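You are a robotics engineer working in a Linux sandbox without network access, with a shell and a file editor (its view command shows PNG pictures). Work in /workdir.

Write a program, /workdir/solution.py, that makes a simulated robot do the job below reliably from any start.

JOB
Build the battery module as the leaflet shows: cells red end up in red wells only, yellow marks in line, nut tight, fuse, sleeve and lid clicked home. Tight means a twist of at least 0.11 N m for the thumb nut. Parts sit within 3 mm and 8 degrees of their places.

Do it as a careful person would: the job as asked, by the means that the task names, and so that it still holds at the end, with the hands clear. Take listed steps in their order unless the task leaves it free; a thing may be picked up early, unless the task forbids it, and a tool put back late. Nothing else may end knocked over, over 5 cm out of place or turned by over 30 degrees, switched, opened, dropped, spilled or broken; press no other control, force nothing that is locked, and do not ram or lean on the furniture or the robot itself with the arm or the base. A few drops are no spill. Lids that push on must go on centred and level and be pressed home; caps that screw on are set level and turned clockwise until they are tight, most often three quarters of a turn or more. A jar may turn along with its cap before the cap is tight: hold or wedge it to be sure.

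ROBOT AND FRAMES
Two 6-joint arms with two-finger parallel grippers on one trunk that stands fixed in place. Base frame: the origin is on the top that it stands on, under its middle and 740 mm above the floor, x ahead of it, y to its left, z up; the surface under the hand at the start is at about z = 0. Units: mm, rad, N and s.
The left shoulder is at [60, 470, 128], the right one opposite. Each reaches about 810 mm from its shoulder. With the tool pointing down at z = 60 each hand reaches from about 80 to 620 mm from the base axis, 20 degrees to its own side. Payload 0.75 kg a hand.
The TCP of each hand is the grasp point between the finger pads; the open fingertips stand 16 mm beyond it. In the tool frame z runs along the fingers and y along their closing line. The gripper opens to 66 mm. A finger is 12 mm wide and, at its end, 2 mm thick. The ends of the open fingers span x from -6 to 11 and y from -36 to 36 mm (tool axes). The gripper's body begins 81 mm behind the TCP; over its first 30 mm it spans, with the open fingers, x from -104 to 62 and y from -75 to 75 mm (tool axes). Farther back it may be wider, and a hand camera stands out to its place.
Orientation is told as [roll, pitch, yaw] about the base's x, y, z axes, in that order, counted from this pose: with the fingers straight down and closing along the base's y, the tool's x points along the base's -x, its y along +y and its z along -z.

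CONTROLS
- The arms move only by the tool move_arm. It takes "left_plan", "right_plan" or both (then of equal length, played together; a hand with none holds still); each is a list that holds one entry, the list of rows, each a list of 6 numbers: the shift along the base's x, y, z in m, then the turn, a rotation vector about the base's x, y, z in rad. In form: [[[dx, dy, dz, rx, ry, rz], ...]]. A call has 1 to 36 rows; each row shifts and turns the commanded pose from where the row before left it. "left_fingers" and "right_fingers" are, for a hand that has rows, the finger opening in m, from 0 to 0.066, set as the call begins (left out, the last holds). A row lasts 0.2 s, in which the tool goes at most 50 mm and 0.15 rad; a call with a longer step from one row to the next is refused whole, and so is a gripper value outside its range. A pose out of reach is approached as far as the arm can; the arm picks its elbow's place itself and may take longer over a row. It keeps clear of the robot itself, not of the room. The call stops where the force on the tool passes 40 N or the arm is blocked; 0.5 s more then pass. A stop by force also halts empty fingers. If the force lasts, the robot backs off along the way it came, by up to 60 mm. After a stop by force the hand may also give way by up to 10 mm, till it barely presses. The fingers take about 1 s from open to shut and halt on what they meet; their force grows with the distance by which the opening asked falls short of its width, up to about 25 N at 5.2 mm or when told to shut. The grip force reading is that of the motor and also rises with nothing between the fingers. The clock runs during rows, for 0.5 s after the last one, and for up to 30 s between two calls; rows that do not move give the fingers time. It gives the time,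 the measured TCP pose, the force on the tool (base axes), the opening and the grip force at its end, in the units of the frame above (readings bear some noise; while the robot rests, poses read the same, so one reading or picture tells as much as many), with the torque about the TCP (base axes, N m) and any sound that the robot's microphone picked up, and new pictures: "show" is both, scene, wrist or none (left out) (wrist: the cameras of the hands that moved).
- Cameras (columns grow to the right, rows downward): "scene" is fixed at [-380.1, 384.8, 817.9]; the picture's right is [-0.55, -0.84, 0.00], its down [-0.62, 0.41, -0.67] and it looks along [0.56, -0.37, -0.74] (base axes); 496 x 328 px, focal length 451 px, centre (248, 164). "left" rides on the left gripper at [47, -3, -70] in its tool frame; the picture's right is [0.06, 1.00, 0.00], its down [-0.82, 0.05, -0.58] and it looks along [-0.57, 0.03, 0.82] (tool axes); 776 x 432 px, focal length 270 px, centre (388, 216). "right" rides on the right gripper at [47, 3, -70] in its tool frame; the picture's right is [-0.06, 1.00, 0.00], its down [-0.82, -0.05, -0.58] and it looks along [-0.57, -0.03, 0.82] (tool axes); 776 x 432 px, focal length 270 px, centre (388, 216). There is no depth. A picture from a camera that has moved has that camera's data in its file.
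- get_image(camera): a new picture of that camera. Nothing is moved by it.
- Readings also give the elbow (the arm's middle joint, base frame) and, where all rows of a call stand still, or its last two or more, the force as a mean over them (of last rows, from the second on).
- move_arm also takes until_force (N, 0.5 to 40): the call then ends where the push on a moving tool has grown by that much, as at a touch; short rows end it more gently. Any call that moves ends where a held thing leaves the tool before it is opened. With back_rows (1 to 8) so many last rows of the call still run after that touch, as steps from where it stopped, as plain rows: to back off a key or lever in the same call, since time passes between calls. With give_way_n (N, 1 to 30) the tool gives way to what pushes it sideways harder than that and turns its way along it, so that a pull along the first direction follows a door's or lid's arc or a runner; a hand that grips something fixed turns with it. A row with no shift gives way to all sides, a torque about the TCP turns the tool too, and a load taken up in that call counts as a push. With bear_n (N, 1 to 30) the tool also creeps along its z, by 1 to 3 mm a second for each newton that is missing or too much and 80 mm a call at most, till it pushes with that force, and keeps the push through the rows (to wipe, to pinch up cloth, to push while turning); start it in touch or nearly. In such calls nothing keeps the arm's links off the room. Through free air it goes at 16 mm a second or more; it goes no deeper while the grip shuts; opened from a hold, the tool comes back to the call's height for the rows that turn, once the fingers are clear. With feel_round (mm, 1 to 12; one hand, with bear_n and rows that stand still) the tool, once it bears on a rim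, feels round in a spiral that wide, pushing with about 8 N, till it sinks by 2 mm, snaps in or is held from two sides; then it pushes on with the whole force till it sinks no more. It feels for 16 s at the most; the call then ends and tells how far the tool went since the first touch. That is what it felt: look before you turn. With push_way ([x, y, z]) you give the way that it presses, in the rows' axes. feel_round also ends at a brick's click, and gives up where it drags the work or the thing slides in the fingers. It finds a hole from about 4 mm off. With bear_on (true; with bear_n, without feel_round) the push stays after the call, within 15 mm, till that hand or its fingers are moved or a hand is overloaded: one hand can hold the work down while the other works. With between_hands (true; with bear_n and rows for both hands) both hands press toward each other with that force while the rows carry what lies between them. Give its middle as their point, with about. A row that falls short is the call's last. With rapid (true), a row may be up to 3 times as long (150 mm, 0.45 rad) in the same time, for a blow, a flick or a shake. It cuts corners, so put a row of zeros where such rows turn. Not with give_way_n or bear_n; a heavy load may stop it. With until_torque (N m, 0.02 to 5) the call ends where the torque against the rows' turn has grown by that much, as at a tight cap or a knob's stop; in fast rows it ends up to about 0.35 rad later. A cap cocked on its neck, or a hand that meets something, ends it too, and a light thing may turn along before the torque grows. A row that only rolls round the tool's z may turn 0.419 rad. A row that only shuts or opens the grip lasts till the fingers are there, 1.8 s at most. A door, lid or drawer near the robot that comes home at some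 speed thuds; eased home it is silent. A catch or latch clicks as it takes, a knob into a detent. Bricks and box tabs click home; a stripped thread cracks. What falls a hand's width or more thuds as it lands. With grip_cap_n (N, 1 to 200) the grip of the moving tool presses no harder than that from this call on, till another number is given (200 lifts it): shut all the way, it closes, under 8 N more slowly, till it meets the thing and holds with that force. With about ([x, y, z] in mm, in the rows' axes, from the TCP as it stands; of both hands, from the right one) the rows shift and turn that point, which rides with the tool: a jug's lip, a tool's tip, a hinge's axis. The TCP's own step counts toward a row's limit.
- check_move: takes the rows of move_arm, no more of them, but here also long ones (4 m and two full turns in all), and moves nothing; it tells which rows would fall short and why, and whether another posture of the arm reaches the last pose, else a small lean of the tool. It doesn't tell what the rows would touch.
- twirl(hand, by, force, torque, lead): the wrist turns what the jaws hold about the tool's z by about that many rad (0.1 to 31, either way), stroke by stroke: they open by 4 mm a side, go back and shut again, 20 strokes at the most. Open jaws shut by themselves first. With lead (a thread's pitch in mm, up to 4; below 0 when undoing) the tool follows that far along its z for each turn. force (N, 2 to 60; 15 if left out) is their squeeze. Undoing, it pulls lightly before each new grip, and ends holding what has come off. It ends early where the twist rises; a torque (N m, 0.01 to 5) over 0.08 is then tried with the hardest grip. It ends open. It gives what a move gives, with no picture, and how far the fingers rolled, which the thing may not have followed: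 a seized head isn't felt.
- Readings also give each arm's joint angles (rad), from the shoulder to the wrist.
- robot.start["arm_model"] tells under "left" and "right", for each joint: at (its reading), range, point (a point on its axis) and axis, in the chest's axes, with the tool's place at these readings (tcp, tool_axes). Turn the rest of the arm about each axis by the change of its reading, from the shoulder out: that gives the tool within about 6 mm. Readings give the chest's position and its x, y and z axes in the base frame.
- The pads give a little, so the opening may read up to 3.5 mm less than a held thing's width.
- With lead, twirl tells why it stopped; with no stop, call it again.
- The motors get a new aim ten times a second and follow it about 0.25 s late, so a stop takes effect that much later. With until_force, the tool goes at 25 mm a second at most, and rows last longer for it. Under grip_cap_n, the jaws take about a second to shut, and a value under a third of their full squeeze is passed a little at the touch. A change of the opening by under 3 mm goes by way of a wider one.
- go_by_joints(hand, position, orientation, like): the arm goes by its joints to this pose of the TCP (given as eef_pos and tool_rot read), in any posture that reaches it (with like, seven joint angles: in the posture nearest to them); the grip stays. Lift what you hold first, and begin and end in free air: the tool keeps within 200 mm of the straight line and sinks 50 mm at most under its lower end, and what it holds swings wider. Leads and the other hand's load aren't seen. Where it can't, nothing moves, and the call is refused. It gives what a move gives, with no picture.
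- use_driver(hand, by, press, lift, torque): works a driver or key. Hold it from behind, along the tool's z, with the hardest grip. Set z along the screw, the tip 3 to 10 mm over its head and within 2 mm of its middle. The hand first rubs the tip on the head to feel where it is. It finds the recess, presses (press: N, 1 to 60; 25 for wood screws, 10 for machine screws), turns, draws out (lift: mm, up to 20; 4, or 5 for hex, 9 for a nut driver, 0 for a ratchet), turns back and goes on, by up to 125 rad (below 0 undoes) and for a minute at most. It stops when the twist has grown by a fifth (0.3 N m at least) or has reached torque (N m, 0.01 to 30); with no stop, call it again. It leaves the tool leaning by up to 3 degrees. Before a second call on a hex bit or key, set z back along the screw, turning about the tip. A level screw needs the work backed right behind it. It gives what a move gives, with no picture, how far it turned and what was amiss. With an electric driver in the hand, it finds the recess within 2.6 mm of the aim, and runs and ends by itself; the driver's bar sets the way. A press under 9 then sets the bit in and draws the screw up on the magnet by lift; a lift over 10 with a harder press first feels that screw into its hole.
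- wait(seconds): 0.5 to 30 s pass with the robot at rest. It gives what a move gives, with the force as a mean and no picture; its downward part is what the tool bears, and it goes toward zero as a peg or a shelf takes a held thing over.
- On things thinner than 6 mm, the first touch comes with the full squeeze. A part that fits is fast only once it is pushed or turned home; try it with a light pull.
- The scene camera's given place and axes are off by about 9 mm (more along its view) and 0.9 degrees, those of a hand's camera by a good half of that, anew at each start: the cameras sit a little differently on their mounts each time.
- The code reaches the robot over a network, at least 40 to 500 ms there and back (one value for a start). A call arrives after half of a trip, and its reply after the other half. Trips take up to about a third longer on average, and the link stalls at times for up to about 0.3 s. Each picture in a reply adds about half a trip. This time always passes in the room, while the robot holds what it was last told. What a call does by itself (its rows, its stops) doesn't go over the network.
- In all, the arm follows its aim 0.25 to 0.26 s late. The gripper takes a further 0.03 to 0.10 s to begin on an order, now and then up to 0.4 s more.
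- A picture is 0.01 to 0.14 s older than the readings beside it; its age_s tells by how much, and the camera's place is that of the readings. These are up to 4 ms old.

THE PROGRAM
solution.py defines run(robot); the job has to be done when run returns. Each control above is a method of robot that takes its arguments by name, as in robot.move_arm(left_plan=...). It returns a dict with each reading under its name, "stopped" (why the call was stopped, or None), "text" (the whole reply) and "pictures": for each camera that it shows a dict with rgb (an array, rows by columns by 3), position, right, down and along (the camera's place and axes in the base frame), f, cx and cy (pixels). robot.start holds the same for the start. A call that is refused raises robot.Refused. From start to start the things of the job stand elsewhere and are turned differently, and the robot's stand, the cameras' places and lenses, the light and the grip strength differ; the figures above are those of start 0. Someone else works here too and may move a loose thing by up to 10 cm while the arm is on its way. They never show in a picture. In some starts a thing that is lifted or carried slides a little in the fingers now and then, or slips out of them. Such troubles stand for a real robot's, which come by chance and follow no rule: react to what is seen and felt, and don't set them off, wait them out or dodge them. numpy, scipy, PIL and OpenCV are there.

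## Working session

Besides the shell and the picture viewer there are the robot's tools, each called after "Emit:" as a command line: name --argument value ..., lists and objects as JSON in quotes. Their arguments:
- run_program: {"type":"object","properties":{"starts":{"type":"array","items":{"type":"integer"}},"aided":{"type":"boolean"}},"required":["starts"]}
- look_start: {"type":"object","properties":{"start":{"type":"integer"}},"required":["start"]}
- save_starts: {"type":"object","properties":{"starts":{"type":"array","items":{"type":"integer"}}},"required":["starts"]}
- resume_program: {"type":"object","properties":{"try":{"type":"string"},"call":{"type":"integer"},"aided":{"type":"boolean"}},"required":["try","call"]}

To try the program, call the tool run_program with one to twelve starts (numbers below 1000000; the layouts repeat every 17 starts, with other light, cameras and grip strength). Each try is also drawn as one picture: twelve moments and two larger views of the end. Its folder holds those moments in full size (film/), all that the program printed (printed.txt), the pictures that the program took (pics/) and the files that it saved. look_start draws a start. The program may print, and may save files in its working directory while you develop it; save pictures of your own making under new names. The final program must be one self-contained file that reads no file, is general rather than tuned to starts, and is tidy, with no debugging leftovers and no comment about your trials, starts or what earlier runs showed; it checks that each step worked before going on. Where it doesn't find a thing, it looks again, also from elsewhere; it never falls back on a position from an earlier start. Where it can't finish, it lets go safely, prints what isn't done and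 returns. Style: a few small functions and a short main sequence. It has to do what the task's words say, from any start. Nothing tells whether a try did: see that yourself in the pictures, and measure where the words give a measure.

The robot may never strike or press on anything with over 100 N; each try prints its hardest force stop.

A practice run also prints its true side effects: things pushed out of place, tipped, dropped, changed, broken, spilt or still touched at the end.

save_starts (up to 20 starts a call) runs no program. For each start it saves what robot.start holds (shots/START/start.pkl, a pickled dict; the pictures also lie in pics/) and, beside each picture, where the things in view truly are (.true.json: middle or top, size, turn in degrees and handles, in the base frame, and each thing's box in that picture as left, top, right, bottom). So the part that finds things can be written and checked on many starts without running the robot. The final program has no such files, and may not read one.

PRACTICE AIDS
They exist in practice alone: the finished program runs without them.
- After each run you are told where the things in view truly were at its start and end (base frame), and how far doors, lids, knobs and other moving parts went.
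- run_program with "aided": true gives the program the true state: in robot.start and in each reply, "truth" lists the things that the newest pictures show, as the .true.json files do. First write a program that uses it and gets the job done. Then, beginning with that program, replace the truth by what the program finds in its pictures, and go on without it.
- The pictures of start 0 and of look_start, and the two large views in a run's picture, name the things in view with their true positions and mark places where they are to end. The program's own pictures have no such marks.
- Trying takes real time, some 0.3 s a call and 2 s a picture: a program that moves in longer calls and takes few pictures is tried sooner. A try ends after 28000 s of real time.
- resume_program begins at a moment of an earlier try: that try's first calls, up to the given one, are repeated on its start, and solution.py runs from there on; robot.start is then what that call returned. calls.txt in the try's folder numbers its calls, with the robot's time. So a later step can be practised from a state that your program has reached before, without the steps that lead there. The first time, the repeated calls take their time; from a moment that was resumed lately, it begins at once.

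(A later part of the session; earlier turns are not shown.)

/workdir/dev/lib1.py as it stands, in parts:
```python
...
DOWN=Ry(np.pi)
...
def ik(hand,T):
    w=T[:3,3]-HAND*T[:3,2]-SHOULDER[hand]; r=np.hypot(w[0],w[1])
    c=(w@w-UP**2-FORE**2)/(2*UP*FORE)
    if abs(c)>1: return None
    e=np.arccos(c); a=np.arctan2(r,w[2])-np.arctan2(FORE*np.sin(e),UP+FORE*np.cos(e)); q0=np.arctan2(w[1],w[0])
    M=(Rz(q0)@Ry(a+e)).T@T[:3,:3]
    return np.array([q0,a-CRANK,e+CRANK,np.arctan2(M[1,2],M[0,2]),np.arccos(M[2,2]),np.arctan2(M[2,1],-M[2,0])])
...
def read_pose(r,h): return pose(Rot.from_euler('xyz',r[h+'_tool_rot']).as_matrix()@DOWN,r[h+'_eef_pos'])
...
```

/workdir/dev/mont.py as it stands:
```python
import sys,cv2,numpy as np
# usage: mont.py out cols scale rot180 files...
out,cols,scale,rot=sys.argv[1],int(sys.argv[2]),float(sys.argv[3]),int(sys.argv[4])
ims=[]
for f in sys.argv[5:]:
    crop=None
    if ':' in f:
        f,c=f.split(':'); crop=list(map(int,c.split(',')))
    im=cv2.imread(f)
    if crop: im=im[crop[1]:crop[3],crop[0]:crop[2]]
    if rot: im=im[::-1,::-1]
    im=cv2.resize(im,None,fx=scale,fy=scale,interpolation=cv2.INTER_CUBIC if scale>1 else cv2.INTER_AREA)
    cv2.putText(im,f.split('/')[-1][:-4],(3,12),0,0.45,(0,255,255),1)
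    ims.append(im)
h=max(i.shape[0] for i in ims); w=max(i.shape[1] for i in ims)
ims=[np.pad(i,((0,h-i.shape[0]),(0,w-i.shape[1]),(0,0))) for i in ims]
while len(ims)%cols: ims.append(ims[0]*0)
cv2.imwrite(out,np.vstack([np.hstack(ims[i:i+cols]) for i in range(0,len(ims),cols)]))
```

```bash
cd /workdir && python dev/mont.py tmp/a.png 1 2.4 0 shots/0/pics/000_scene.png; ls shots/0/pics; cat dev/list.py; python dev/list.py 2>&1 | head -60
```

```text
000_left.json
000_left.png
000_left.true.json
000_right.json
000_right.png
000_right.true.json
000_scene.json
000_scene.png
000_scene.true.json
import json,pickle,numpy as np,cv2
ims=[]
for s in range(17):
    st=pickle.load(open(f'shots/{s}/start.pkl','rb'))
    d=json.load(open(f'shots/{s}/pics/000_scene.true.json'))
    p=st['pictures']['scene']
    print('== start',s,'cam',p['position'],p['f'],st['pictures']['left']['f'],st['pictures']['right']['f'],'L',st['left_eef_pos'],'R',st['right_eef_pos'], st['arm_model']['left']['point'][0], st['chest position'])
    for t in d['things']:
        print('  ',t['name'],t['centre'],t['yaw'],t['tilt'],t['foot_top_z'], t['size'] if t['name']!='battery cell' else '')
    ims.append(p['rgb'])
ims.append(ims[0]*0)
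for k in range(3):
    g=np.vstack([np.hstack(ims[k*6+r*2:k*6+r*2+2]) for r in range(3)])
    g=cv2.resize(g,None,fx=1.6,fy=1.6,interpolation=cv2.INTER_CUBIC)
    cv2.imwrite(f'tmp/scenes{k}.png',g[...,::-1])
== start 0 cam [-380.1  384.8  817.9] 450.6 270.4 270.4 L [279.2, 217.7, 296.2] R [286.7, -19.1, 219.8] [60.0, 470.0, -48.0] [0.0, -0.0, 128.1]
   battery cell [82.0, 242.0, 35.0] -32.0 0 [0.0, 70.0] 
   battery cell [245.0, 208.0, 43.0] -58.0 0 [8.0, 78.0] 
   battery cell [263.0, 278.0, 43.0] -58.0 180 [8.0, 78.0] 
   battery cell [272.0, 166.0, 43.0] -58.0 0 [8.0, 78.0] 
   battery cell [316.0, 193.0, 43.0] -58.0 180 [8.0, 78.0] 
   battery cell [105.0, 27.0, 35.0] -120.0 0 [0.0, 70.0] 
   battery cell [289.0, 236.0, 43.0] -58.0 180 [8.0, 78.0] 
   link plate [76.0, -181.0, 25.0] 12.0 0 [0.0, 50.0] [76.0, 76.0, 50.0]
   contact pillar [181.0, -215.0, 8.0] 57.0 0 [0.0, 16.0] [12.0, 12.0, 16.0]
   contact pillar [343.0, 54.0, 8.0] 147.0 0 [0.0, 16.0] [12.0, 12.0, 16.0]
   control board [304.0, -422.0, 8.0] -164.0 0 [0.0, 15.0] [74.0, 55.0, 15.0]
   pink fuse [443.0, -184.0, 12.0] -112.0 0 [0.0, 24.0] [12.0, 14.0, 24.0]
   module sleeve [329.0, -214.0, 68.0] -82.0 0 [0.0, 135.0] [86.0, 86.0, 135.0]
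   module lid [388.0, -405.0, 8.0] 49.0 0 [0.0, 15.0] [86.0, 86.0, 15.0]
   module foot [231.0, -50.0, 31.0] -90.0 0 [8.0, 53.0] [86.0, 94.0, 45.0]
   cell board [281.0, 201.0, 11.0] -58.0 0 [0.0, 22.0] [200.0, 100.0, 22.0]
== start 1 cam [-513.5 -526.4  490.4] 450.6 270.4 270.4 L [298.4, 294.2, 330.0] R [285.4, -23.0, 220.2] [60.0, 470.0, -48.0] [-0.1, -0.1, 128.0]
   battery cell [152.0, 289.0, 35.0] 97.0 0 [0.0, 70.0] 
   battery cell [106.0, 194.0, 35.0] -45.0 0 [0.0, 70.0] 
   battery cell [365.0, 301.0, 43.0] -100.0 180 [8.0, 78.0] 
   battery cell [296.0, 211.0, 43.0] -100.0 0 [8.0, 78.0] 
   battery cell [348.0, 202.0, 43.0] -100.0 180 [8.0, 78.0] 
   battery cell [127.0, -5.0, 35.0] -151.0 0 [0.0, 70.0] 
   battery cell [356.0, 251.0, 43.0] -100.0 180 [8.0, 78.0] 
   link plate [238.0, -84.0, 25.0] -3.0 0 [0.0, 50.0] [76.0, 76.0, 50.0]
   contact pillar [223.0, -166.0, 16.0] 155.0 0 [8.0, 24.0] [12.0, 12.0, 16.0]
   contact pillar [152.0, 41.0, 8.0] -97.0 0 [0.0, 16.0] [12.0, 12.0, 16.0]
   control board [375.0, -239.0, 23.0] -49.0 0 [15.0, 30.0] [74.0, 55.0, 15.0]
   thumb nut [226.0, -370.0, 10.0] -26.0 0 [0.0, 20.0] [25.0, 25.0, 20.0]
   pink fuse [308.0, -259.0, 6.0] 147.0 90 [0.0, 12.0] [12.0, 14.0, 24.0]
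   module sleeve [386.0, -95.0, 68.0] -88.0 0 [0.0, 135.0] [86.0, 86.0, 135.0]
   module lid [381.0, -242.0, 8.0] -49.0 0 [0.0, 15.0] [86.0, 86.0, 15.0]
   module foot [281.0, 50.0, 31.0] -90.0 0 [8.0, 53.0] [86.0, 94.0, 45.0]
== start 2 cam [-346.7 -515.2  677.9] 415.4 270.4 270.4 L [298.6, 338.5, 283.3] R [348.0, -45.5, 219.5] [60.0, 470.0, -48.0] [-0.2, -0.1, 127.9]
   battery cell [174.0, 366.0, 35.0] -21.0 0 [0.0, 70.0] 
   battery cell [298.0, 312.0, 43.0] -95.0 0 [8.0, 78.0] 
   battery cell [354.0, 356.0, 43.0] -95.0 180 [8.0, 78.0] 
   battery cell [127.0, 243.0, 35.0] 123.0 0 [0.0, 70.0] 
   battery cell [345.0, 257.0, 43.0] -95.0 180 [8.0, 78.0] 
   battery cell [189.0, 33.0, 35.0] 134.0 0 [0.0, 70.0] 
   battery cell [349.0, 307.0, 43.0] -95.0 180 [8.0, 78.0] 
   link plate [166.0, 154.0, 25.0] 106.0 0 [0.0, 50.0] [76.0, 76.0, 50.0]
   contact pillar [140.0, -324.0, 6.0] -19.0 90 [-2.0, 13.0] [12.0, 12.0, 16.0]
   contact pillar [190.0, -114.0, 6.0] -11.0 90 [-2.0, 13.0] [12.0, 12.0, 16.0]
   thumb nut [92.0, -16.0, 10.0] -157.0 0 [0.0, 20.0] [25.0, 25.0, 20.0]
   pink fuse [362.0, -301.0, 12.0] -164.0 0 [0.0, 24.0] [12.0, 14.0, 24.0]
   module sleeve [373.0, -83.0, 68.0] -70.0 0 [0.0, 135.0] [86.0, 86.0, 135.0]
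   module lid [440.0, -207.0, 8.0] -75.0 0 [0.0, 15.0] [86.0, 86.0, 15.0]
   module foot [281.0, 50.0, 31.0] -90.0 0 [8.0, 53.0] [86.0, 94.0, 45.0]
   cell board [321.0, 284.0, 11.0] -95.0 0 [0.0, 22.0] [200.0, 100.0, 22.0]
== start 3 cam [-261.9  527.1  816. ] 360.5 270.4 270.4 L [269.2, 394.5, 286.4] R [394.8, -470.0, 202.2] [60.0, 470.0, -48.0] [0.1, 0.2, 128.1]
   battery cell [60.0, 288.0, 35.0] 179.0 0 [0.0, 70.0] 
   battery cell [247.0, 250.0, 43.0] -77.0 0 [8.0, 78.0] 
   battery cell [287.0, 311.0, 43.0] -77.0 180 [8.0, 78.0] 
   battery cell [258.0, 202.0, 43.0] -77.0 0 [8.0, 78.0] 
   battery cell [309.0, 213.0, 43.0] -77.0 180 [8.0, 78.0] 
   battery cell [146.0, -65.0, 35.0] -111.0 0 [0.0, 70.0] 
   battery cell [298.0, 262.0, 43.0] -77.0 180 [8.0, 78.0] 
   link plate [28.0, 137.0, 25.0] 65.0 0 [0.0, 50.0] [76.0, 76.0, 50.0]
```

View /workdir/tmp/a.png

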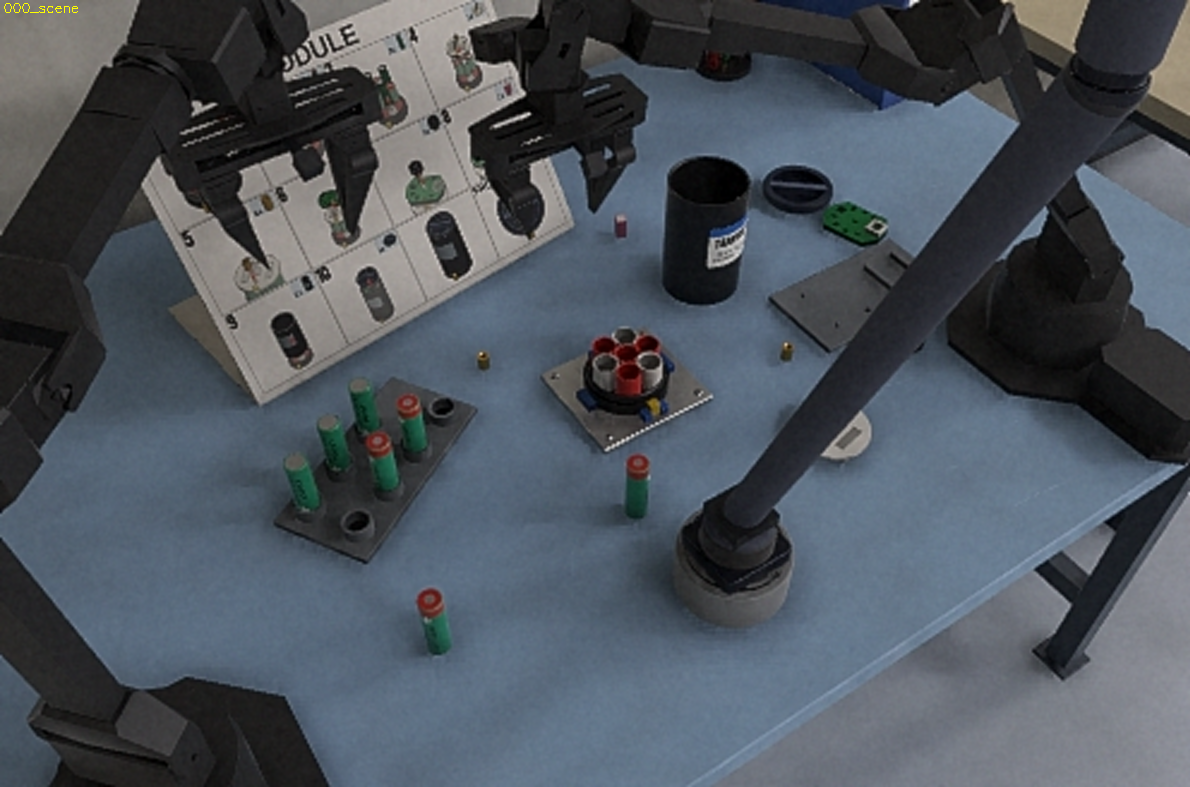

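```bash
cd /workdir && cat > dev/list.py <<'E'
import json,pickle,numpy as np
AB={'battery cell':'c','link plate':'PL','contact pillar':'pi','control board':'BD','thumb nut':'NU','pink fuse':'FU','module sleeve':'SL','module lid':'LID','module foot':'FOOT','cell board':'cb','parts board':'pb','leaflet':'lf'}
def things(s):
    out={}
    for c in ('scene','left','right'):
        for t in json.load(open(f'/workdir/shots/{s}/pics/000_{c}.true.json'))['things']: out[(t['name'],tuple(t['centre']))]=t
    return list(out.values())
if __name__=='__main__':
  for s in range(17):
    print(s,' '.join(f"{AB.get(t['name'],t['name'])}({t['centre'][0]:.0f},{t['centre'][1]:.0f}"+(f",{t['yaw']:.0f}" if t['name'] in('link plate','control board','module sleeve','leaflet') else '')+')' for t in sorted(things(s),key=lambda t:t['name']) if not(t['name']=='battery cell' and t['centre'][2]>40)))
E
python dev/list.py; python - <<'E'
import pickle
for r in ('004_start11','004_start6'):
    L=pickle.load(open(f'/workdir/runs/{r}/log.pkl','rb'))
    print(r,[(i,x['tag']) for i,x in enumerate(L) if x['pictures']])
E
```

```text
0 c(82,242) c(105,27) cb(281,201) pi(181,-215) pi(343,54) BD(304,-422,-164) PL(76,-181,12) FOOT(231,-50) LID(388,-405) SL(329,-214,-82) FU(443,-184)
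1 c(152,289) c(106,194) c(127,-5) pi(223,-166) pi(152,41) BD(375,-239,-49) PL(238,-84,-3) FOOT(281,50) LID(381,-242) SL(386,-95,-88) FU(308,-259) NU(226,-370)
2 c(174,366) c(127,243) c(189,33) cb(321,284) pi(140,-324) pi(190,-114) PL(166,154,106) FOOT(281,50) LID(440,-207) SL(373,-83,-70) FU(362,-301) NU(92,-16)
3 c(60,288) c(146,-65) BD(205,-362,2) PL(28,137,65) LID(416,-249) SL(429,-134,166) pen(646,-475) pencil(643,-444) FU(153,29) ring binder(610,-600) NU(440,-373)
4 c(114,324) c(178,83) cb(361,250) pi(368,-396) BD(486,-256,-48) PL(248,-146,-2) FOOT(281,0) LID(494,-255) SL(407,-108,-7) FU(185,-248) NU(163,12)
5 c(216,130) c(72,-85) c(71,-221) cb(323,37) pi(424,-153) pi(332,-167) BD(443,-425,-110) PL(161,-285,83) LID(493,-441) SL(376,-316,-97) FU(375,-129) NU(192,-589)
6 c(159,250) c(391,-28) pi(251,-114) pi(482,-241) BD(173,-303,-90) PL(130,-77,-97) FOOT(281,0) LID(409,-332) SL(440,-110,-99) FU(339,-419) NU(202,-443)
7 c(194,124) c(228,14) pi(141,-50) pi(392,-238) BD(308,-549,168) PL(47,-123,21) FOOT(281,-100) LID(455,-425) SL(305,-240,77) FU(218,-465) NU(176,-114)
8 c(198,259) c(112,24) pi(296,-106) pi(417,-204) BD(531,-246,-107) PL(169,-72,2) FOOT(281,0) LID(528,-245) SL(432,-21,-4) FU(255,-113) NU(439,-322)
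9 c(65,239) c(62,83) c(76,-133) cb(231,185) pi(403,-274) BD(373,-386,-45) PL(-36,-192,-129) FOOT(181,-50) LID(335,-413) SL(287,-167,-20) FU(260,-364) NU(251,-487)
10 c(125,329) c(225,-107) cb(332,230) BD(306,-202,-165) PL(116,160,-26) FOOT(281,0) LID(368,-363) SL(441,-51,-150) pb(245,-242) FU(122,-344) NU(328,-118)
11 c(108,156) c(171,224) c(247,-166) cb(330,157) pi(107,-33) pi(242,-224) BD(231,-478,55) PL(119,-216,-22) LID(511,-322) SL(403,-180,14) FU(317,-177) NU(498,-441)
12 c(90,172) c(182,37) cb(288,212) pi(475,-173) pi(301,-146) BD(453,-367,66) PL(143,-220,71) FOOT(281,-50) LID(402,-361) SL(384,-196,8) NU(372,-494)
13 c(163,184) c(181,83) cb(281,219) BD(112,-37,156) lf(556,60,-85) PL(374,47,-163) FOOT(231,0) LID(445,-338) SL(343,-171,-108) FU(244,-167) NU(145,-151)
14 c(135,316) c(128,146) c(194,-140) cb(351,178) BD(585,-278,55) lf(607,101,-103) PL(396,-75,-83) FOOT(281,-50) LID(584,-343) SL(382,-238,-85) FU(309,-192) NU(411,-366)
15 c(132,272) c(153,154) cb(341,366) pi(54,93) pi(351,23) BD(314,-254,-163) PL(277,-38,-16) LID(462,-197) SL(460,-32,-50) FU(364,-43) NU(189,-250)
16 c(264,451) c(165,168) pi(239,-186) pi(156,69) BD(292,-364,47) PL(414,34,-178) LID(455,-277) SL(383,-90,103) FU(286,-208) ring binder(660,-550) NU(191,-252)Traceback (most recent call last):
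  File "<stdin>", line 3, in <module>
FileNotFoundError: [Errno 2] No such file or directory: '/workdir/runs/004_start11/log.pkl'
```

```bash
cd /workdir && ls runs/004_start11 runs/004_start6; cat runs/004_start11/printed.txt | head -30; cat runs/004_start11/pics/005_right.json; python dev/mont.py tmp/a.png 6 0.33 1 runs/004_start11/pics/0[0-9][0-9]_right.png
```

```text
runs/004_start11:
calls.txt
film
film.png
pics
printed.txt
solution.py

runs/004_start6:
calls.txt
film
film.png
log.pkl
pics
printed.txt
solution.py
thumb nut
 cmd [ 498. -441.   65.] err [-4.1 -0.8  1.4] rot [ 1.02  0.53 -0.64] f [-14.4  -1.3   0.3] w 66.0 t 7.0 None
 cmd [ 488.  -441.7   55. ] err [-3.2 -0.4 -4.9] rot [ 0.89  1.26 -0.19] f [12.3  0.4 -3.2] w 66.0 t 8.7 None
 cmd [ 495.  -450.5   55. ] err [-5.8 -0.2 -0.6] rot [ 1.15  1.92 -0.05] f [-8.7  0.5 -0.5] w 66.0 t 11.6 None
 cmd [ 493.8 -431.9   55. ] err [-4.1 -2.7 -5.9] rot [-0.45  0.55 -0.01] f [ 8.3  0.2 -1.8] w 66.0 t 16.3 None
 cmd [ 458.1 -443.6   55. ] err [-2.6  0.4 -2.7] rot [0.84 0.86 0.37] f [ 9.3  1.1 -2.6] w 66.0 t 19.2 None
pink fuse
 cmd [ 317. -177.   69.] err [ 1.  -1.6 49.9] rot [ 4.14 -4.9  -1.94] f [4.6 7.2 3.9] w 66.0 t 24.6 stopped in row 5 (right hand): the force on the tool passed its limit at 51 N (the readings are from after the stop); the commanded pose is now the measured one
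 cmd [ 310.4 -184.5   59. ] err [ 0.2 -1.5 48.2] rot [ 4.62 -3.95 -1.75] f [5.6 7.8 0.7] w 66.0 t 26.4 None
 cmd [ 321.6 -185.9   59. ] err [-3.1 -4.1 50.9] rot [ 5.64  4.48 -1.78] f [-8.3 -4.9 -1. ] w 65.8 t 29.3 None
 cmd [ 307.6 -173.6   59. ] err [ 0.6 -7.5 50.1] rot [-3.3  -6.47 -1.47] f [-1.9 -3.5 -0.1] w 66.0 t 34.0 None
 cmd [ 290.6 -207.1   59. ] err [ 0.5 -1.4 50.1] rot [ 5.49 -3.42 -1.75] f [ 5.1  7.4 -0.4] w 66.0 t 36.9 None
control board
 cmd [ 231. -478.   72.] err [ 1.  -0.7 56.1] rot [-0.99 -7.52 -1.49] f [ 1.3 -1.6  3.8] w 66.0 t 42.5 None
 cmd [ 221.  -477.5   62. ] err [ 1.3 -1.6 55.6] rot [-0.14 -6.88 -1.71] f [4.8 1.6 2.4] w 66.0 t 44.2 None
 cmd [ 226.9 -487.1   62. ] err [-2.3 -1.  52.4] rot [ 6.98 -2.11 -2.01] f [-4.6  2.8 -4. ] w 66.0 t 47.1 None
 cmd [ 227.8 -468.5   62. ] err [-4.2 -3.2 51.5] rot [-7.03 -1.7  -1.76] f [-1.9 -2.  -3.3] w 66.0 t 51.9 None
 cmd [ 191.  -476.1   62. ] err [-0.  -2.6 55.8] rot [ 0.62 -7.34 -1.97] f [2.4 0.4 3.8] w 66.0 t 54.8 None
module lid
 cmd [ 511. -322.   60.] err [-0.5 -5.  48.9] rot [ 1.22 -6.46 -1.84] f [-16.4  -6.   -3.5] w 66.0 t 60.4 None
 cmd [ 501.5 -325.1   50. ] err [-1.3 -4.1 42.1] rot [ 1.83 -5.31 -1.83] f [12.6  4.2 -0.9] w 66.0 t 62.1 None
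 cmd [ 510.5 -332.    50. ] err [-3.2 -2.5 48. ] rot [ 6.9   1.02 -1.63] f [-3.4  0.1 -0.2] w 66.0 t 65.0 None
 cmd [ 504.7 -314.3   50. ] err [-3.  -6.8 48.2] rot [-5.91 -3.71 -1.54] f [-10.6  -4.6  -0.5] w 66.0 t 69.8 None
 cmd [ 473.  -334.5   50. ] err [-1.2 -2.7 46. ] rot [ 2.61 -5.13 -1.59] f [ 8.6  3.6 -1.4] w 66.0 t 72.7 None
link plate
 cmd [ 119. -216.   95.] err [ 1.4 -5.8 54.3] rot [ 6.98 -2.33 -1.65] f [ 0.7 -0.2  2.6] w 66.0 t 78.5 None
 cmd [ 116.7 -225.7   85. ] err [-0.4 -4.6 53.5] rot [ 6.39 -1.36 -1.79] f [1.  7.  1.4] w 66.0 t 80.2 None
 cmd [ 127.3 -221.6   85. ] err [-0.8 -8.3 51.9] rot [ 2.96  6.47 -1.78] f [-3.6 -4.9 -2.8] w 66.0 t 83.1 None
 cmd [ 109.1 -217.4   85. ] err [ 0.5 -8.9 51.2] rot [ 0.24 -7.31 -1.85] f [-0.3 -6.3 -3. ] w 66.0 t 87.9 None
 cmd [ 109.9 -255.    85. ] err [-0.1 -5.9 54.2] rot [ 6.76 -0.85 -1.63] f [-1.3  5.   3. ] w 66.0 t 90.8 None
{"position": [486.7, -441.9, 150.3], "right": [-0.0027, 0.9999, -0.0111], "down": [0.9944, 0.0038, 0.1048], "along": [0.1048, -0.0107, -0.9944], "f": 270.4, "cx": 388.0, "cy": 216.0, "age_s": 0.087}
```

View /workdir/tmp/a.png

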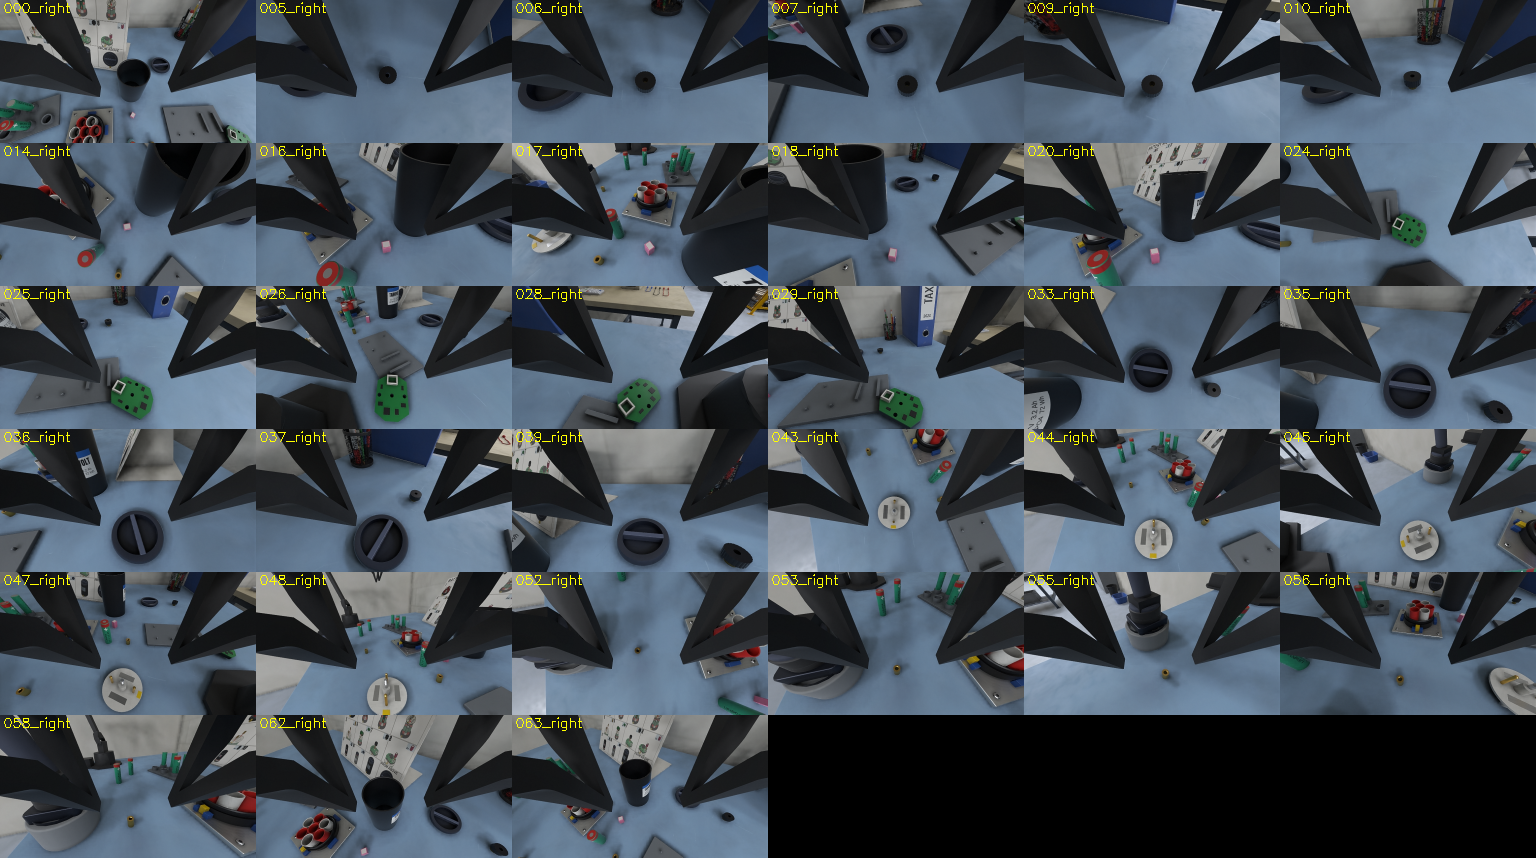

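```bash
cd /workdir && cat dev/t8.py; sed -n '/^def run/,$p' runs/007_start13/solution.py; python dev/t8.py | head -70
```

```text
import sys; sys.path.insert(0,'dev')
from lib1 import *
np.set_printoptions(suppress=True,precision=2,linewidth=150)
def jac(h,q):
    T=fk(h,q); return np.array([np.r_[(fk(h,q+e)[:3,3]-T[:3,3])/1e3,Rot.from_matrix(fk(h,q+e)[:3,:3]@T[:3,:3].T).as_rotvec()]/1e-5 for e in np.eye(6)*1e-5])
for d,hs,tags in (('005_start13',('left','right'),('fine',)),('005_start0',('left','right'),('fine',)),('005_start9',('left','right'),('fine',)),('006_start12',('left',),('down','up'))):
  L=pickle.load(open(f'runs/{d}/log.pkl','rb'))
  for h in hs:
    F=[r for r in L if r['hand']==h and r['tag'] in tags][2:]
    S=np.array([ik(h,r['cmd'])-ik(h,read_pose(r,h)) for r in F]); T=np.array([-jac(h,ik(h,read_pose(r,h)))@np.r_[r[h+'_wrist_force'],r[h+'_ft_torque']] for r in F])
    print(d,h,'K',np.array([np.polyfit(S[:,j],T[:,j],1)[0] for j in range(6)]),'r',np.array([np.corrcoef(S[:,j],T[:,j])[0,1] for j in range(6)]),'tau',np.percentile(T,12,0)[:3],np.percentile(T,88,0)[:3])
for s,t in zip(S,T): print(s[[1,2,4]]*1e3,t[[1,2,4]])
def run(robot):
    L=Arm(robot,'left'); R=Arm(robot,'right'); S=robot.start
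    A=R; A.tag='go'; A.to(pose(ori(0),[330,-400,260]))
    A=L; A.to(pose(ori(-1.1,.2),[231,0,120]),fingers=0,hold=3)
    def by(d,n=1,hold=0,rv=(0,0,0),**kw):
        C=A.C; return A.send([pose(Rot.from_rotvec(np.array(rv)*min(k,n)/n).as_matrix()@C[:3,:3],C[:3,3]+np.array(d)*min(k,n)/n) for k in range(1,n+1+hold)],**kw)
    np.set_printoptions(suppress=True,linewidth=200)
    for tag,d,n,hold,rv in (('z1',[0,0,-1],1,0,[0,0,0]),('z1h',[0,0,-1],1,1,[0,0,0]),('z1.23',[0,0,-1.23],1,0,[0,0,0]),('z.04x10',[0,0,-.4],10,0,[0,0,0]),('z.3x10',[0,0,-3],10,0,[0,0,0]),('r1e-6',[0,0,-1],1,0,[1e-6,0,0]),('r1e-4',[0,0,-1],1,0,[1e-4,1e-4,0]),
        ('rx.001',[0,0,-1],1,0,[1e-3,0,0]),('ry.002',[0,0,-1],1,0,[0,2e-3,0]),('rz.004',[0,0,-1],1,0,[0,0,4e-3]),('rz.0004x10',[0,0,-1],10,0,[0,0,4e-3]),('x1',[1,0,-1],1,0,[0,0,0]),('x3',[-3,0,-1],1,0,[0,0,0]),('y2',[0,2,-1],1,0,[0,0,0]),('all',[2,1,-1],1,0,[.004,.005,.006]),('allh',[-2,-1,-1],1,3,[-.004,-.005,-.006])):
        by([0,0,140-A.C[2,3]],2); by([0,0,-20],4,2); A.tag=tag; E=[]
        for k in range(10): by(d,n,hold,rv); E.append(np.r_[A.T[:3,3]-A.C[:3,3],Rot.from_matrix(A.T[:3,:3]@A.C[:3,:3].T).as_rotvec()*1e3])
        print(tag,'drift',(E[-1]-E[2]).round(1),'noise',np.std(np.diff(E[2:],axis=0),0).round(1))
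    dump()
005_start13 left K [  69.95  -20.75  373.55   46.5  -147.71   21.18] r [ 0.73 -0.35  0.87  0.78 -0.3   0.76] tau [-0.37 -1.07 -3.2 ] [0.48 0.33 3.03]
005_start13 right K [  40.4   -27.87  349.6    38.56 -140.94   13.67] r [ 0.67 -0.45  0.88  0.64 -0.29  0.67] tau [-0.32 -1.15 -3.55] [0.54 0.43 3.26]
005_start0 left K [ 34.24 -30.23 301.42  36.29  -9.01  18.86] r [ 0.54 -0.43  0.68  0.72 -0.02  0.75] tau [-0.3  -1.16 -3.65] [0.43 0.58 3.56]
005_start0 right K [  46.47   -7.92  289.71   34.97 -256.29   16.32] r [ 0.67 -0.15  0.92  0.59 -0.63  0.61] tau [-0.23 -0.88 -3.04] [0.42 0.49 2.65]
005_start9 left K [ 59.   -21.44 328.62  39.46  43.57  17.71] r [ 0.78 -0.29  0.68  0.56  0.09  0.71] tau [-0.49 -1.12 -3.53] [0.53 0.53 3.46]
005_start9 right K [  47.2   -22.34  341.07   43.88 -132.18   12.48] r [ 0.77 -0.41  0.92  0.71 -0.3   0.58] tau [-0.34 -0.94 -3.19] [0.42 0.36 3.21]
006_start12 left K [-15.68 240.15 310.83  42.06  34.89   3.54] r [-0.04  0.96  0.88  0.25  0.45  0.12] tau [-0.09 -1.42 -1.95] [0.29 9.24 4.04]
[ 22.66   1.44 -21.13] [1.22 0.99 0.15]
[ 22.5    1.71 -21.26] [2.03 1.56 0.23]
[ 23.29   2.53 -20.86] [1.39 1.34 0.32]
[ 24.27  -1.78 -19.53] [ 1.01  0.18 -0.27]
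[ 24.91  -0.33 -19.62] [1.7  1.35 0.22]
[ 25.17   0.31 -20.54] [1.98 1.47 0.16]
[ 29.08   2.29 -26.43] [ 4.15  2.09 -0.34]
[ 33.01   4.23 -32.3 ] [ 5.42  3.05 -0.26]
[ 39.57   1.85 -32.47] [6.72 4.41 0.2 ]
[ 45.24   1.06 -35.35] [ 7.56  4.08 -0.44]
[ 49.9    1.7  -39.66] [ 9.03  4.45 -0.82]
[ 54.17   3.42 -45.65] [ 9.49  2.77 -2.26]
[ 58.32   5.   -51.38] [10.89  3.59 -2.31]
[ 49.9    1.7  -39.66] [ 9.37  3.97 -1.31]
[ 42.87  -4.08 -24.85] [ 5.08  0.32 -1.84]
[ 33.76  -5.72 -16.09] [ 2.39 -0.95 -1.61]
[ 25.5   -9.57 -13.97] [ 0.02 -1.81 -1.25]
[ 17.07 -13.19 -15.9 ] [-1.1  -2.54 -1.35]
[  9.6  -15.64 -18.  ] [-1.63 -2.05 -0.73]
[  2.02 -11.08 -19.  ] [-2.19 -2.07 -0.52]
[ -3.52 -14.82 -14.73] [-2.46 -1.69 -0.1 ]
```

```bash
cd /workdir && cat runs/007_start13/printed.txt; sed -n 1,12p runs/007_start13/calls.txt | cut -c1-260; python - <<'E'
import sys; sys.path.insert(0,'dev')
from lib1 import *
np.set_printoptions(suppress=True,precision=1,linewidth=150)
L=pickle.load(open('runs/007_start13/log.pkl','rb'))
print(L[5]['text'])
for tag in ('z1','r1e-6','r1e-4','ry.002'):
    print(tag)
    for r in [r for r in L if r['tag']==tag][:10]:
        print((ik('left',r['cmd'])-ik('left',read_pose(r,'left')))*1e3, r['left_tool_rot'], np.round(Rot.from_matrix(r['cmd'][:3,:3]@DOWN).as_euler('xyz')*1e3,1))
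E
```

```text
z1 drift [ 0.  -0.3 -0.5  0.   0.   0. ] noise [0.1 0.5 0.5 1.  0.5 0. ]
z1h drift [ 0.  -0.3  3.  -4.5 -2.3 -0. ] noise [0.2 0.2 0.3 1.5 1.4 0.3]
z1.23 drift [-0.4  0.4  2.9 -3.6 -1.8 -1. ] noise [0.1 0.3 0.6 1.6 0.8 0.3]
z.04x10 drift [-0.4 -0.1  2.7  0.   0.   0. ] noise [0.1 0.1 0.  0.  0.  0. ]
z.3x10 drift [-0.2  0.   2.7 -5.3 -2.7 -1. ] noise [0.2 0.1 0.9 0.7 0.4 0.4]
r1e-6 drift [ 0.2  0.1  2.2 -3.6 -1.8 -1. ] noise [0.1 0.4 0.6 1.4 0.3 0.4]
r1e-4 drift [ 0.   0.1  2.5 -4.3 -0.3  0.6] noise [0.2 0.6 0.6 2.1 1.  0.6]
rx.001 drift [-0.1  0.4  2.2 -5.2  0.9  0.1] noise [0.1 0.2 0.3 1.5 0.8 0. ]
ry.002 drift [-1.7 -0.1  0.4  4.8  0.6  0.1] noise [0.5 0.5 1.  3.5 3.5 0.4]
rz.004 drift [ 0.9  0.2  2.6 -6.5 -3.4  1. ] noise [0.4 0.5 0.4 2.5 2.1 3.6]
rz.0004x10 drift [ 0.5 -0.4  1.  -6.8 -2.8 -2.2] noise [0.6 0.9 0.5 4.4 3.  3.6]
x1 drift [ 0.2  0.   2.2 -7.  -2.  -1.4] noise [0.4 0.3 0.5 1.7 0.8 1.3]
x3 drift [-0.3 -0.4 -3.7  4.8  1.8  0.2] noise [0.3 0.2 0.8 1.5 0.9 0.1]
y2 drift [-2.  -0.7  0.4 -0.3 -1.4 -1.8] noise [0.2 0.3 0.4 0.7 0.2 0.7]
all drift [ 0.6  1.9 -2.2  3.4  6.9  7.1] noise [0.5 0.6 1.1 5.2 3.1 3.1]
allh drift [-0.2  0.7 -3.9  6.7  2.6 -1.1] noise [0.5 0.5 1.4 2.6 3.5 2.5]
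1 2.4 s move_arm
2 5.4 s move_arm
3 6.3 s move_arm
4 8.1 s move_arm
5 8.9 s move_arm
6 9.7 s move_arm
7 10.5 s move_arm
8 11.3 s move_arm
9 12.1 s move_arm
10 12.8 s move_arm
11 13.6 s move_arm
12 14.4 s move_arm
clock: 8.1
left_eef_pos: [231.2, 1.9, 121.9]
left_tool_rot: [-0.015, -0.202, -1.096]
left_wrist_force: [-0.6, -0.5, 4.2]
left_mean force: [0.4, -0.57, 3.2]
left_ft_torque: [0.06, 0.13, 0.07]
left_gripper_width: 0.0
left_gripper_force: 24.6
left_joint angles: [1.223, 0.377, 0.0, 1.421, -0.01, 1.143, 0.129]
left_elbow: [116.1, 314.1, 385.1]
right_eef_pos: [330.4, -397.8, 264.7]
right_tool_rot: [0.014, 0.001, 0.002]
right_wrist_force: [5.0, 2.7, 2.8]
right_mean force: [5.26, 2.45, 3.49]
right_ft_torque: [-0.11, 0.05, -0.07]
right_gripper_width: 65.9
right_gripper_force: 0.0
right_joint angles: [0.251, -0.258, 0.0, 1.724, 0.014, 1.674, 0.25]
right_elbow: [42.0, -475.1, 432.9]
left joints allow a turn about the tool's z of: [3.142, -2.793]
chest position: [0.2, 0.1, 128.0]
chest axes: [[1.0, 0.0, 0.0], [0.0, 1.0, 0.0], [0.0, 0.0, 1.0]]
z1
[ -8.5  10.  -14.6  18.5   5.9 -12. ] [-0.016, -0.199, -1.096] [   -0.  -200. -1100.]
[ -8.3  11.6 -14.4  18.2   6.  -11.8] [-0.016, -0.201, -1.096] [   -0.  -200. -1100.]
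[ -8.2  11.7 -12.3  18.1   4.8 -11.8] [-0.016, -0.202, -1.096] [   -0.  -200. -1100.]
[ -8.1  10.4 -10.2  18.1   4.  -11.7] [-0.016, -0.202, -1.096] [   -0.  -200. -1100.]
[ -8.5  11.8 -15.2  18.5   5.7 -12.3] [-0.016, -0.2, -1.096] [   -0.  -200. -1100.]
[ -8.3  12.4 -13.3  18.2   5.2 -12.1] [-0.016, -0.202, -1.096] [   -0.  -200. -1100.]
[ -7.9  11.4 -12.5  18.1   5.3 -11.7] [-0.016, -0.202, -1.096] [   -0.  -200. -1100.]
[ -7.8  10.8 -11.3  18.1   4.7 -11.6] [-0.016, -0.202, -1.096] [   -0.  -200. -1100.]
[ -7.8  10.7 -11.7  18.2   5.3 -11.7] [-0.016, -0.202, -1.096] [   -0.  -200. -1100.]
[ -8.   10.4 -11.9  18.2   5.8 -11.9] [-0.016, -0.202, -1.096] [   -0.  -200. -1100.]
r1e-6
[ -5.9   7.3  -2.1  15.   -9.4 -11. ] [-0.012, -0.194, -1.099] [    0.  -200. -1100.]
[ -5.3   8.3  -4.7  14.6  -5.8 -10.3] [-0.012, -0.196, -1.099] [    0.  -200. -1100.]
[ -5.9   8.7  -3.1  16.8  -6.6 -11.9] [-0.014, -0.197, -1.099] [    0.  -200. -1100.]
[ -5.8   9.9  -3.5  15.9  -8.5 -11.5] [-0.013, -0.196, -1.099] [    0.  -200. -1100.]
[ -5.7  10.9  -7.4  15.9  -5.6 -11.4] [-0.013, -0.196, -1.099] [    0.  -200. -1100.]
[ -5.7  11.5  -5.7  15.9  -7.9 -11.5] [-0.013, -0.196, -1.099] [    0.  -200. -1100.]
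[ -6.1  12.7  -3.8  16.9  -7.8 -13.4] [-0.014, -0.199, -1.1] [    0.  -200. -1100.]
[ -6.1  13.2  -5.7  16.9  -6.5 -13.4] [-0.014, -0.199, -1.1] [    0.  -200. -1100.]
[ -5.8  13.5  -3.4  16.6  -7.2 -13.1] [-0.014, -0.201, -1.1] [    0.  -200. -1100.]
[ -6.2  13.3  -3.3  16.7  -7.  -13.6] [-0.014, -0.201, -1.1] [    0.  -200. -1100.]
r1e-4
[ -5.8   7.3  -3.8  15.   -6.6 -11.9] [-0.012, -0.195, -1.1] [   -0.   -199.9 -1100. ]
[ -5.2   7.9  -5.6  14.8  -5.2 -11.3] [-0.012, -0.195, -1.1] [   -0.1  -199.7 -1100. ]
[ -5.3   7.4  -1.6  15.1 -10.6 -11.6] [-0.012, -0.193, -1.1] [   -0.1  -199.6 -1100. ]
[ -5.5   9.2  -5.8  15.1  -8.1 -11.8] [-0.012, -0.193, -1.1] [   -0.2  -199.5 -1100. ]
[ -5.5   9.9  -3.7  14.8  -8.7 -11.7] [-0.012, -0.195, -1.1] [   -0.2  -199.3 -1100. ]
[ -5.8  11.   -4.   16.7  -7.1 -12.9] [-0.014, -0.197, -1.1] [   -0.3  -199.2 -1099.9]
[ -5.2  12.8  -3.5  14.6 -12.7 -10.5] [-0.012, -0.194, -1.099] [   -0.3  -199.  -1099.9]
[ -5.4  12.5  -0.4  14.7 -16.2 -10.8] [-0.012, -0.193, -1.099] [   -0.4  -198.9 -1099.9]
[ -5.   11.8   2.   14.2 -14.8 -10.3] [-0.012, -0.196, -1.099] [   -0.4  -198.8 -1099.9]
[ -5.8  12.6  -1.7  16.5 -11.6 -12.1] [-0.014, -0.196, -1.099] [   -0.4  -198.6 -1099.9]
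ry.002
[ -6.7   8.3   3.4  17.4 -13.4 -13.2] [-0.012, -0.185, -1.1] [    2.4  -188.8 -1100.5]
[ -5.8   9.6  -0.5  15.2 -10.2 -11.7] [-0.012, -0.185, -1.1] [    0.5  -187.9 -1100.1]
[ -4.8  10.8   0.3  13.  -11.5 -10.2] [-0.012, -0.185, -1.1] [   -1.3  -187.  -1099.8]
[ -4.2  11.4  -1.   18.   -9.4 -10. ] [-0.019, -0.185, -1.098] [   -3.1  -186.1 -1099.4]
[ -3.3  12.1   0.2  15.8 -10.7  -8.7] [-0.019, -0.185, -1.098] [   -4.9  -185.2 -1099.1]
[ -3.   13.2   0.8  13.7 -11.7  -7.9] [-0.019, -0.185, -1.098] [   -6.7  -184.3 -1098.8]
[ -2.2  14.3   1.7  11.6 -13.   -6.6] [-0.019, -0.185, -1.098] [   -8.5  -183.4 -1098.4]
[ -1.1  13.    1.5   9.3 -10.9  -4.9] [-0.019, -0.185, -1.098] [  -10.3  -182.5 -1098.1]
[ -1.4   8.9   2.2  13.3 -18.2  -6.9] [-0.023, -0.173, -1.098] [  -12.1  -181.6 -1097.8]
[ -0.8   9.8   3.6  11.  -18.8  -5.7] [-0.023, -0.174, -1.098] [  -13.9  -180.6 -1097.5]
```

```bash
cd /workdir && python - <<'E'
import sys; sys.path.insert(0,'dev')
from lib1 import *
np.set_printoptions(suppress=True,precision=1,linewidth=150)
L=pickle.load(open('runs/007_start13/log.pkl','rb'))
R0=L[0]['cmd'][:3,:3]
for tag in ('ry.002','rz.004','all'):
    print(tag)
    for r in [r for r in L if r['tag']==tag][:10]:
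        R=r['cmd'][:3,:3]@R0.T@DOWN
        print(np.array(r['left_tool_rot'])*1e3, np.round(Rot.from_matrix(R@DOWN).as_euler('xyz')*1e3,1))
E
```

```text
ry.002
[  -12.  -185. -1100.] [  -14.5  -202.8 -1096.2]
[  -12.  -185. -1100.] [  -16.3  -201.9 -1095.8]
[  -12.  -185. -1100.] [  -18.1  -200.9 -1095.5]
[  -19.  -185. -1098.] [  -19.9  -200.  -1095.1]
[  -19.  -185. -1098.] [  -21.8  -199.1 -1094.7]
[  -19.  -185. -1098.] [  -23.6  -198.2 -1094.4]
[  -19.  -185. -1098.] [  -25.4  -197.3 -1094. ]
[  -19.  -185. -1098.] [  -27.2  -196.4 -1093.7]
[  -23.  -173. -1098.] [  -29.   -195.4 -1093.3]
[  -23.  -174. -1098.] [  -30.8  -194.5 -1093. ]
rz.004
[  -24.  -171. -1096.] [  -30.8  -194.5 -1089. ]
[  -24.  -171. -1096.] [  -30.8  -194.5 -1085. ]
[  -26.  -173. -1094.] [  -30.8  -194.5 -1081. ]
[  -26.  -173. -1094.] [  -30.8  -194.5 -1077. ]
[  -28.  -174. -1084.] [  -30.8  -194.5 -1073. ]
[  -28.  -177. -1082.] [  -30.8  -194.5 -1069. ]
[  -24.  -176. -1079.] [  -30.8  -194.5 -1065. ]
[  -28.  -176. -1077.] [  -30.8  -194.5 -1061. ]
[  -25.  -175. -1068.] [  -30.8  -194.5 -1057. ]
[  -26.  -180. -1065.] [  -30.8  -194.5 -1053. ]
all
[  -24.  -168. -1021.] [  -33.   -188.5 -1006.6]
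[  -31.  -166. -1012.] [  -35.1  -182.4 -1000.2]
[  -30.  -162. -1009.] [ -37.1 -176.3 -993.8]
[  -32.  -150. -1000.] [ -39.1 -170.2 -987.5]
[ -31. -138. -995.] [ -41.1 -164.2 -981.1]
[ -35. -129. -986.] [ -43.1 -158.  -974.8]
[ -37. -133. -984.] [ -45.  -151.9 -968.5]
[ -44. -129. -972.] [ -46.8 -145.8 -962.2]
[ -42. -119. -968.] [ -48.6 -139.6 -956. ]
[ -47. -112. -958.] [ -50.4 -133.5 -949.7]
```

```bash
cd /workdir && python dev/mont.py tmp/a.png 6 0.33 1 runs/004_start6/pics/0[0-9][0-9]_right.png
```

```text
(no output)
```

View /workdir/tmp/a.png

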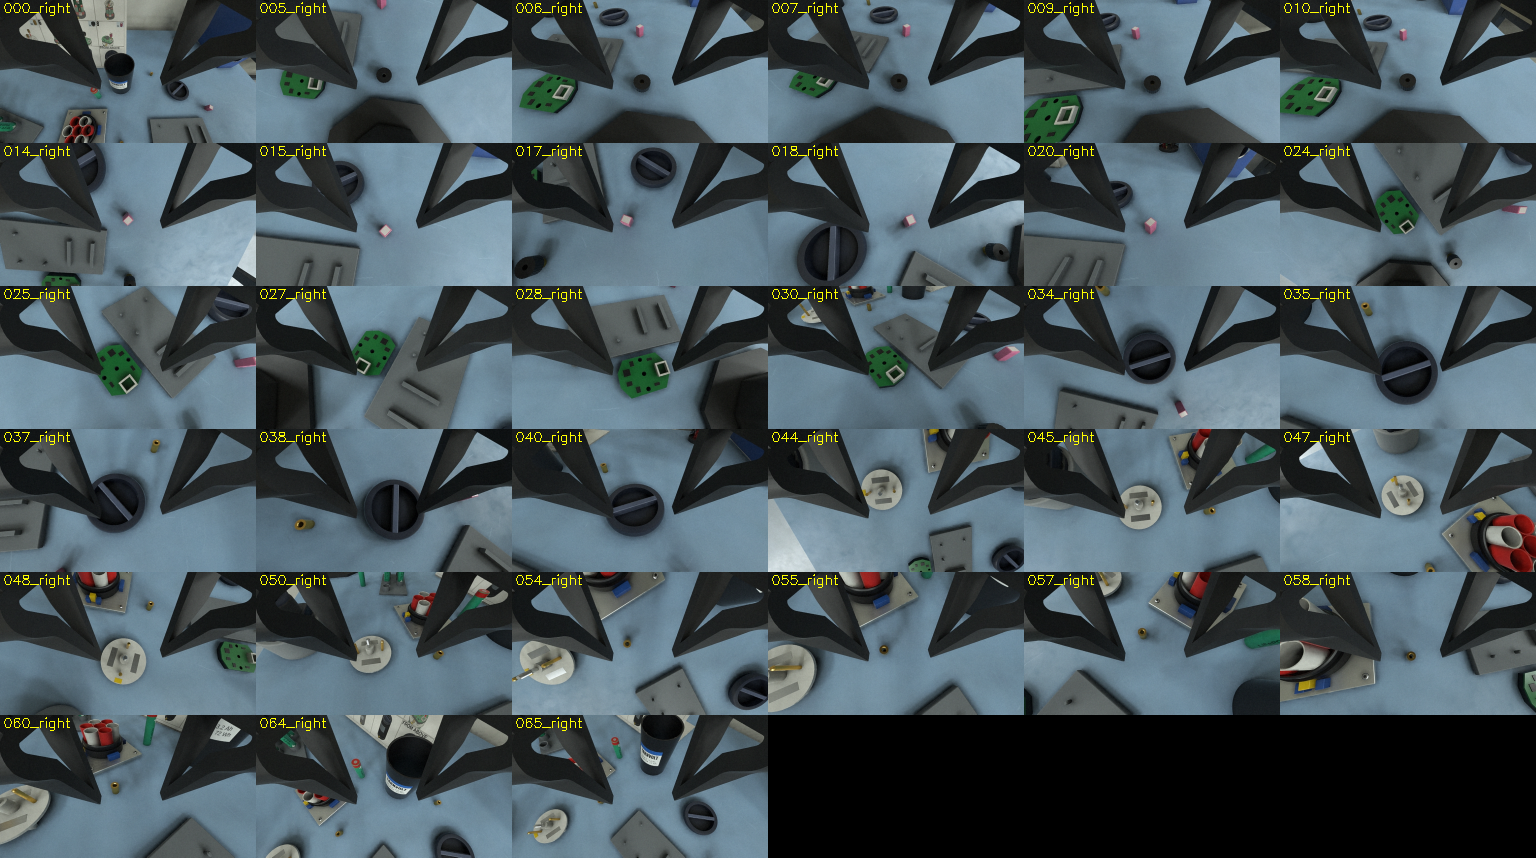

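```bash
cd /workdir && python - <<'E'
import sys; sys.path.insert(0,'dev')
from lib1 import *
for d in ('003_start13','005_start0','005_start9','005_start13','006_start12'):
    try: L=pickle.load(open(f'runs/{d}/log.pkl','rb'))
    except Exception as e: print(d,e); continue
    print(d,[(i,k,r[k+'_gripper_width']) for i,r in enumerate(L) for k in r['pictures'] if k!='scene' and r[k+'_gripper_width']<60][:12])
E
python dev/mont.py tmp/a.png 2 1.9 0 runs/004_start11/pics/005_right.png:188,120,588,432 runs/004_start6/pics/015_right.png:188,120,588,432
```

```text
003_start13 []Traceback (most recent call last):
  File "<stdin>", line 6, in <module>
KeyError: 'left_gripper_width'
```

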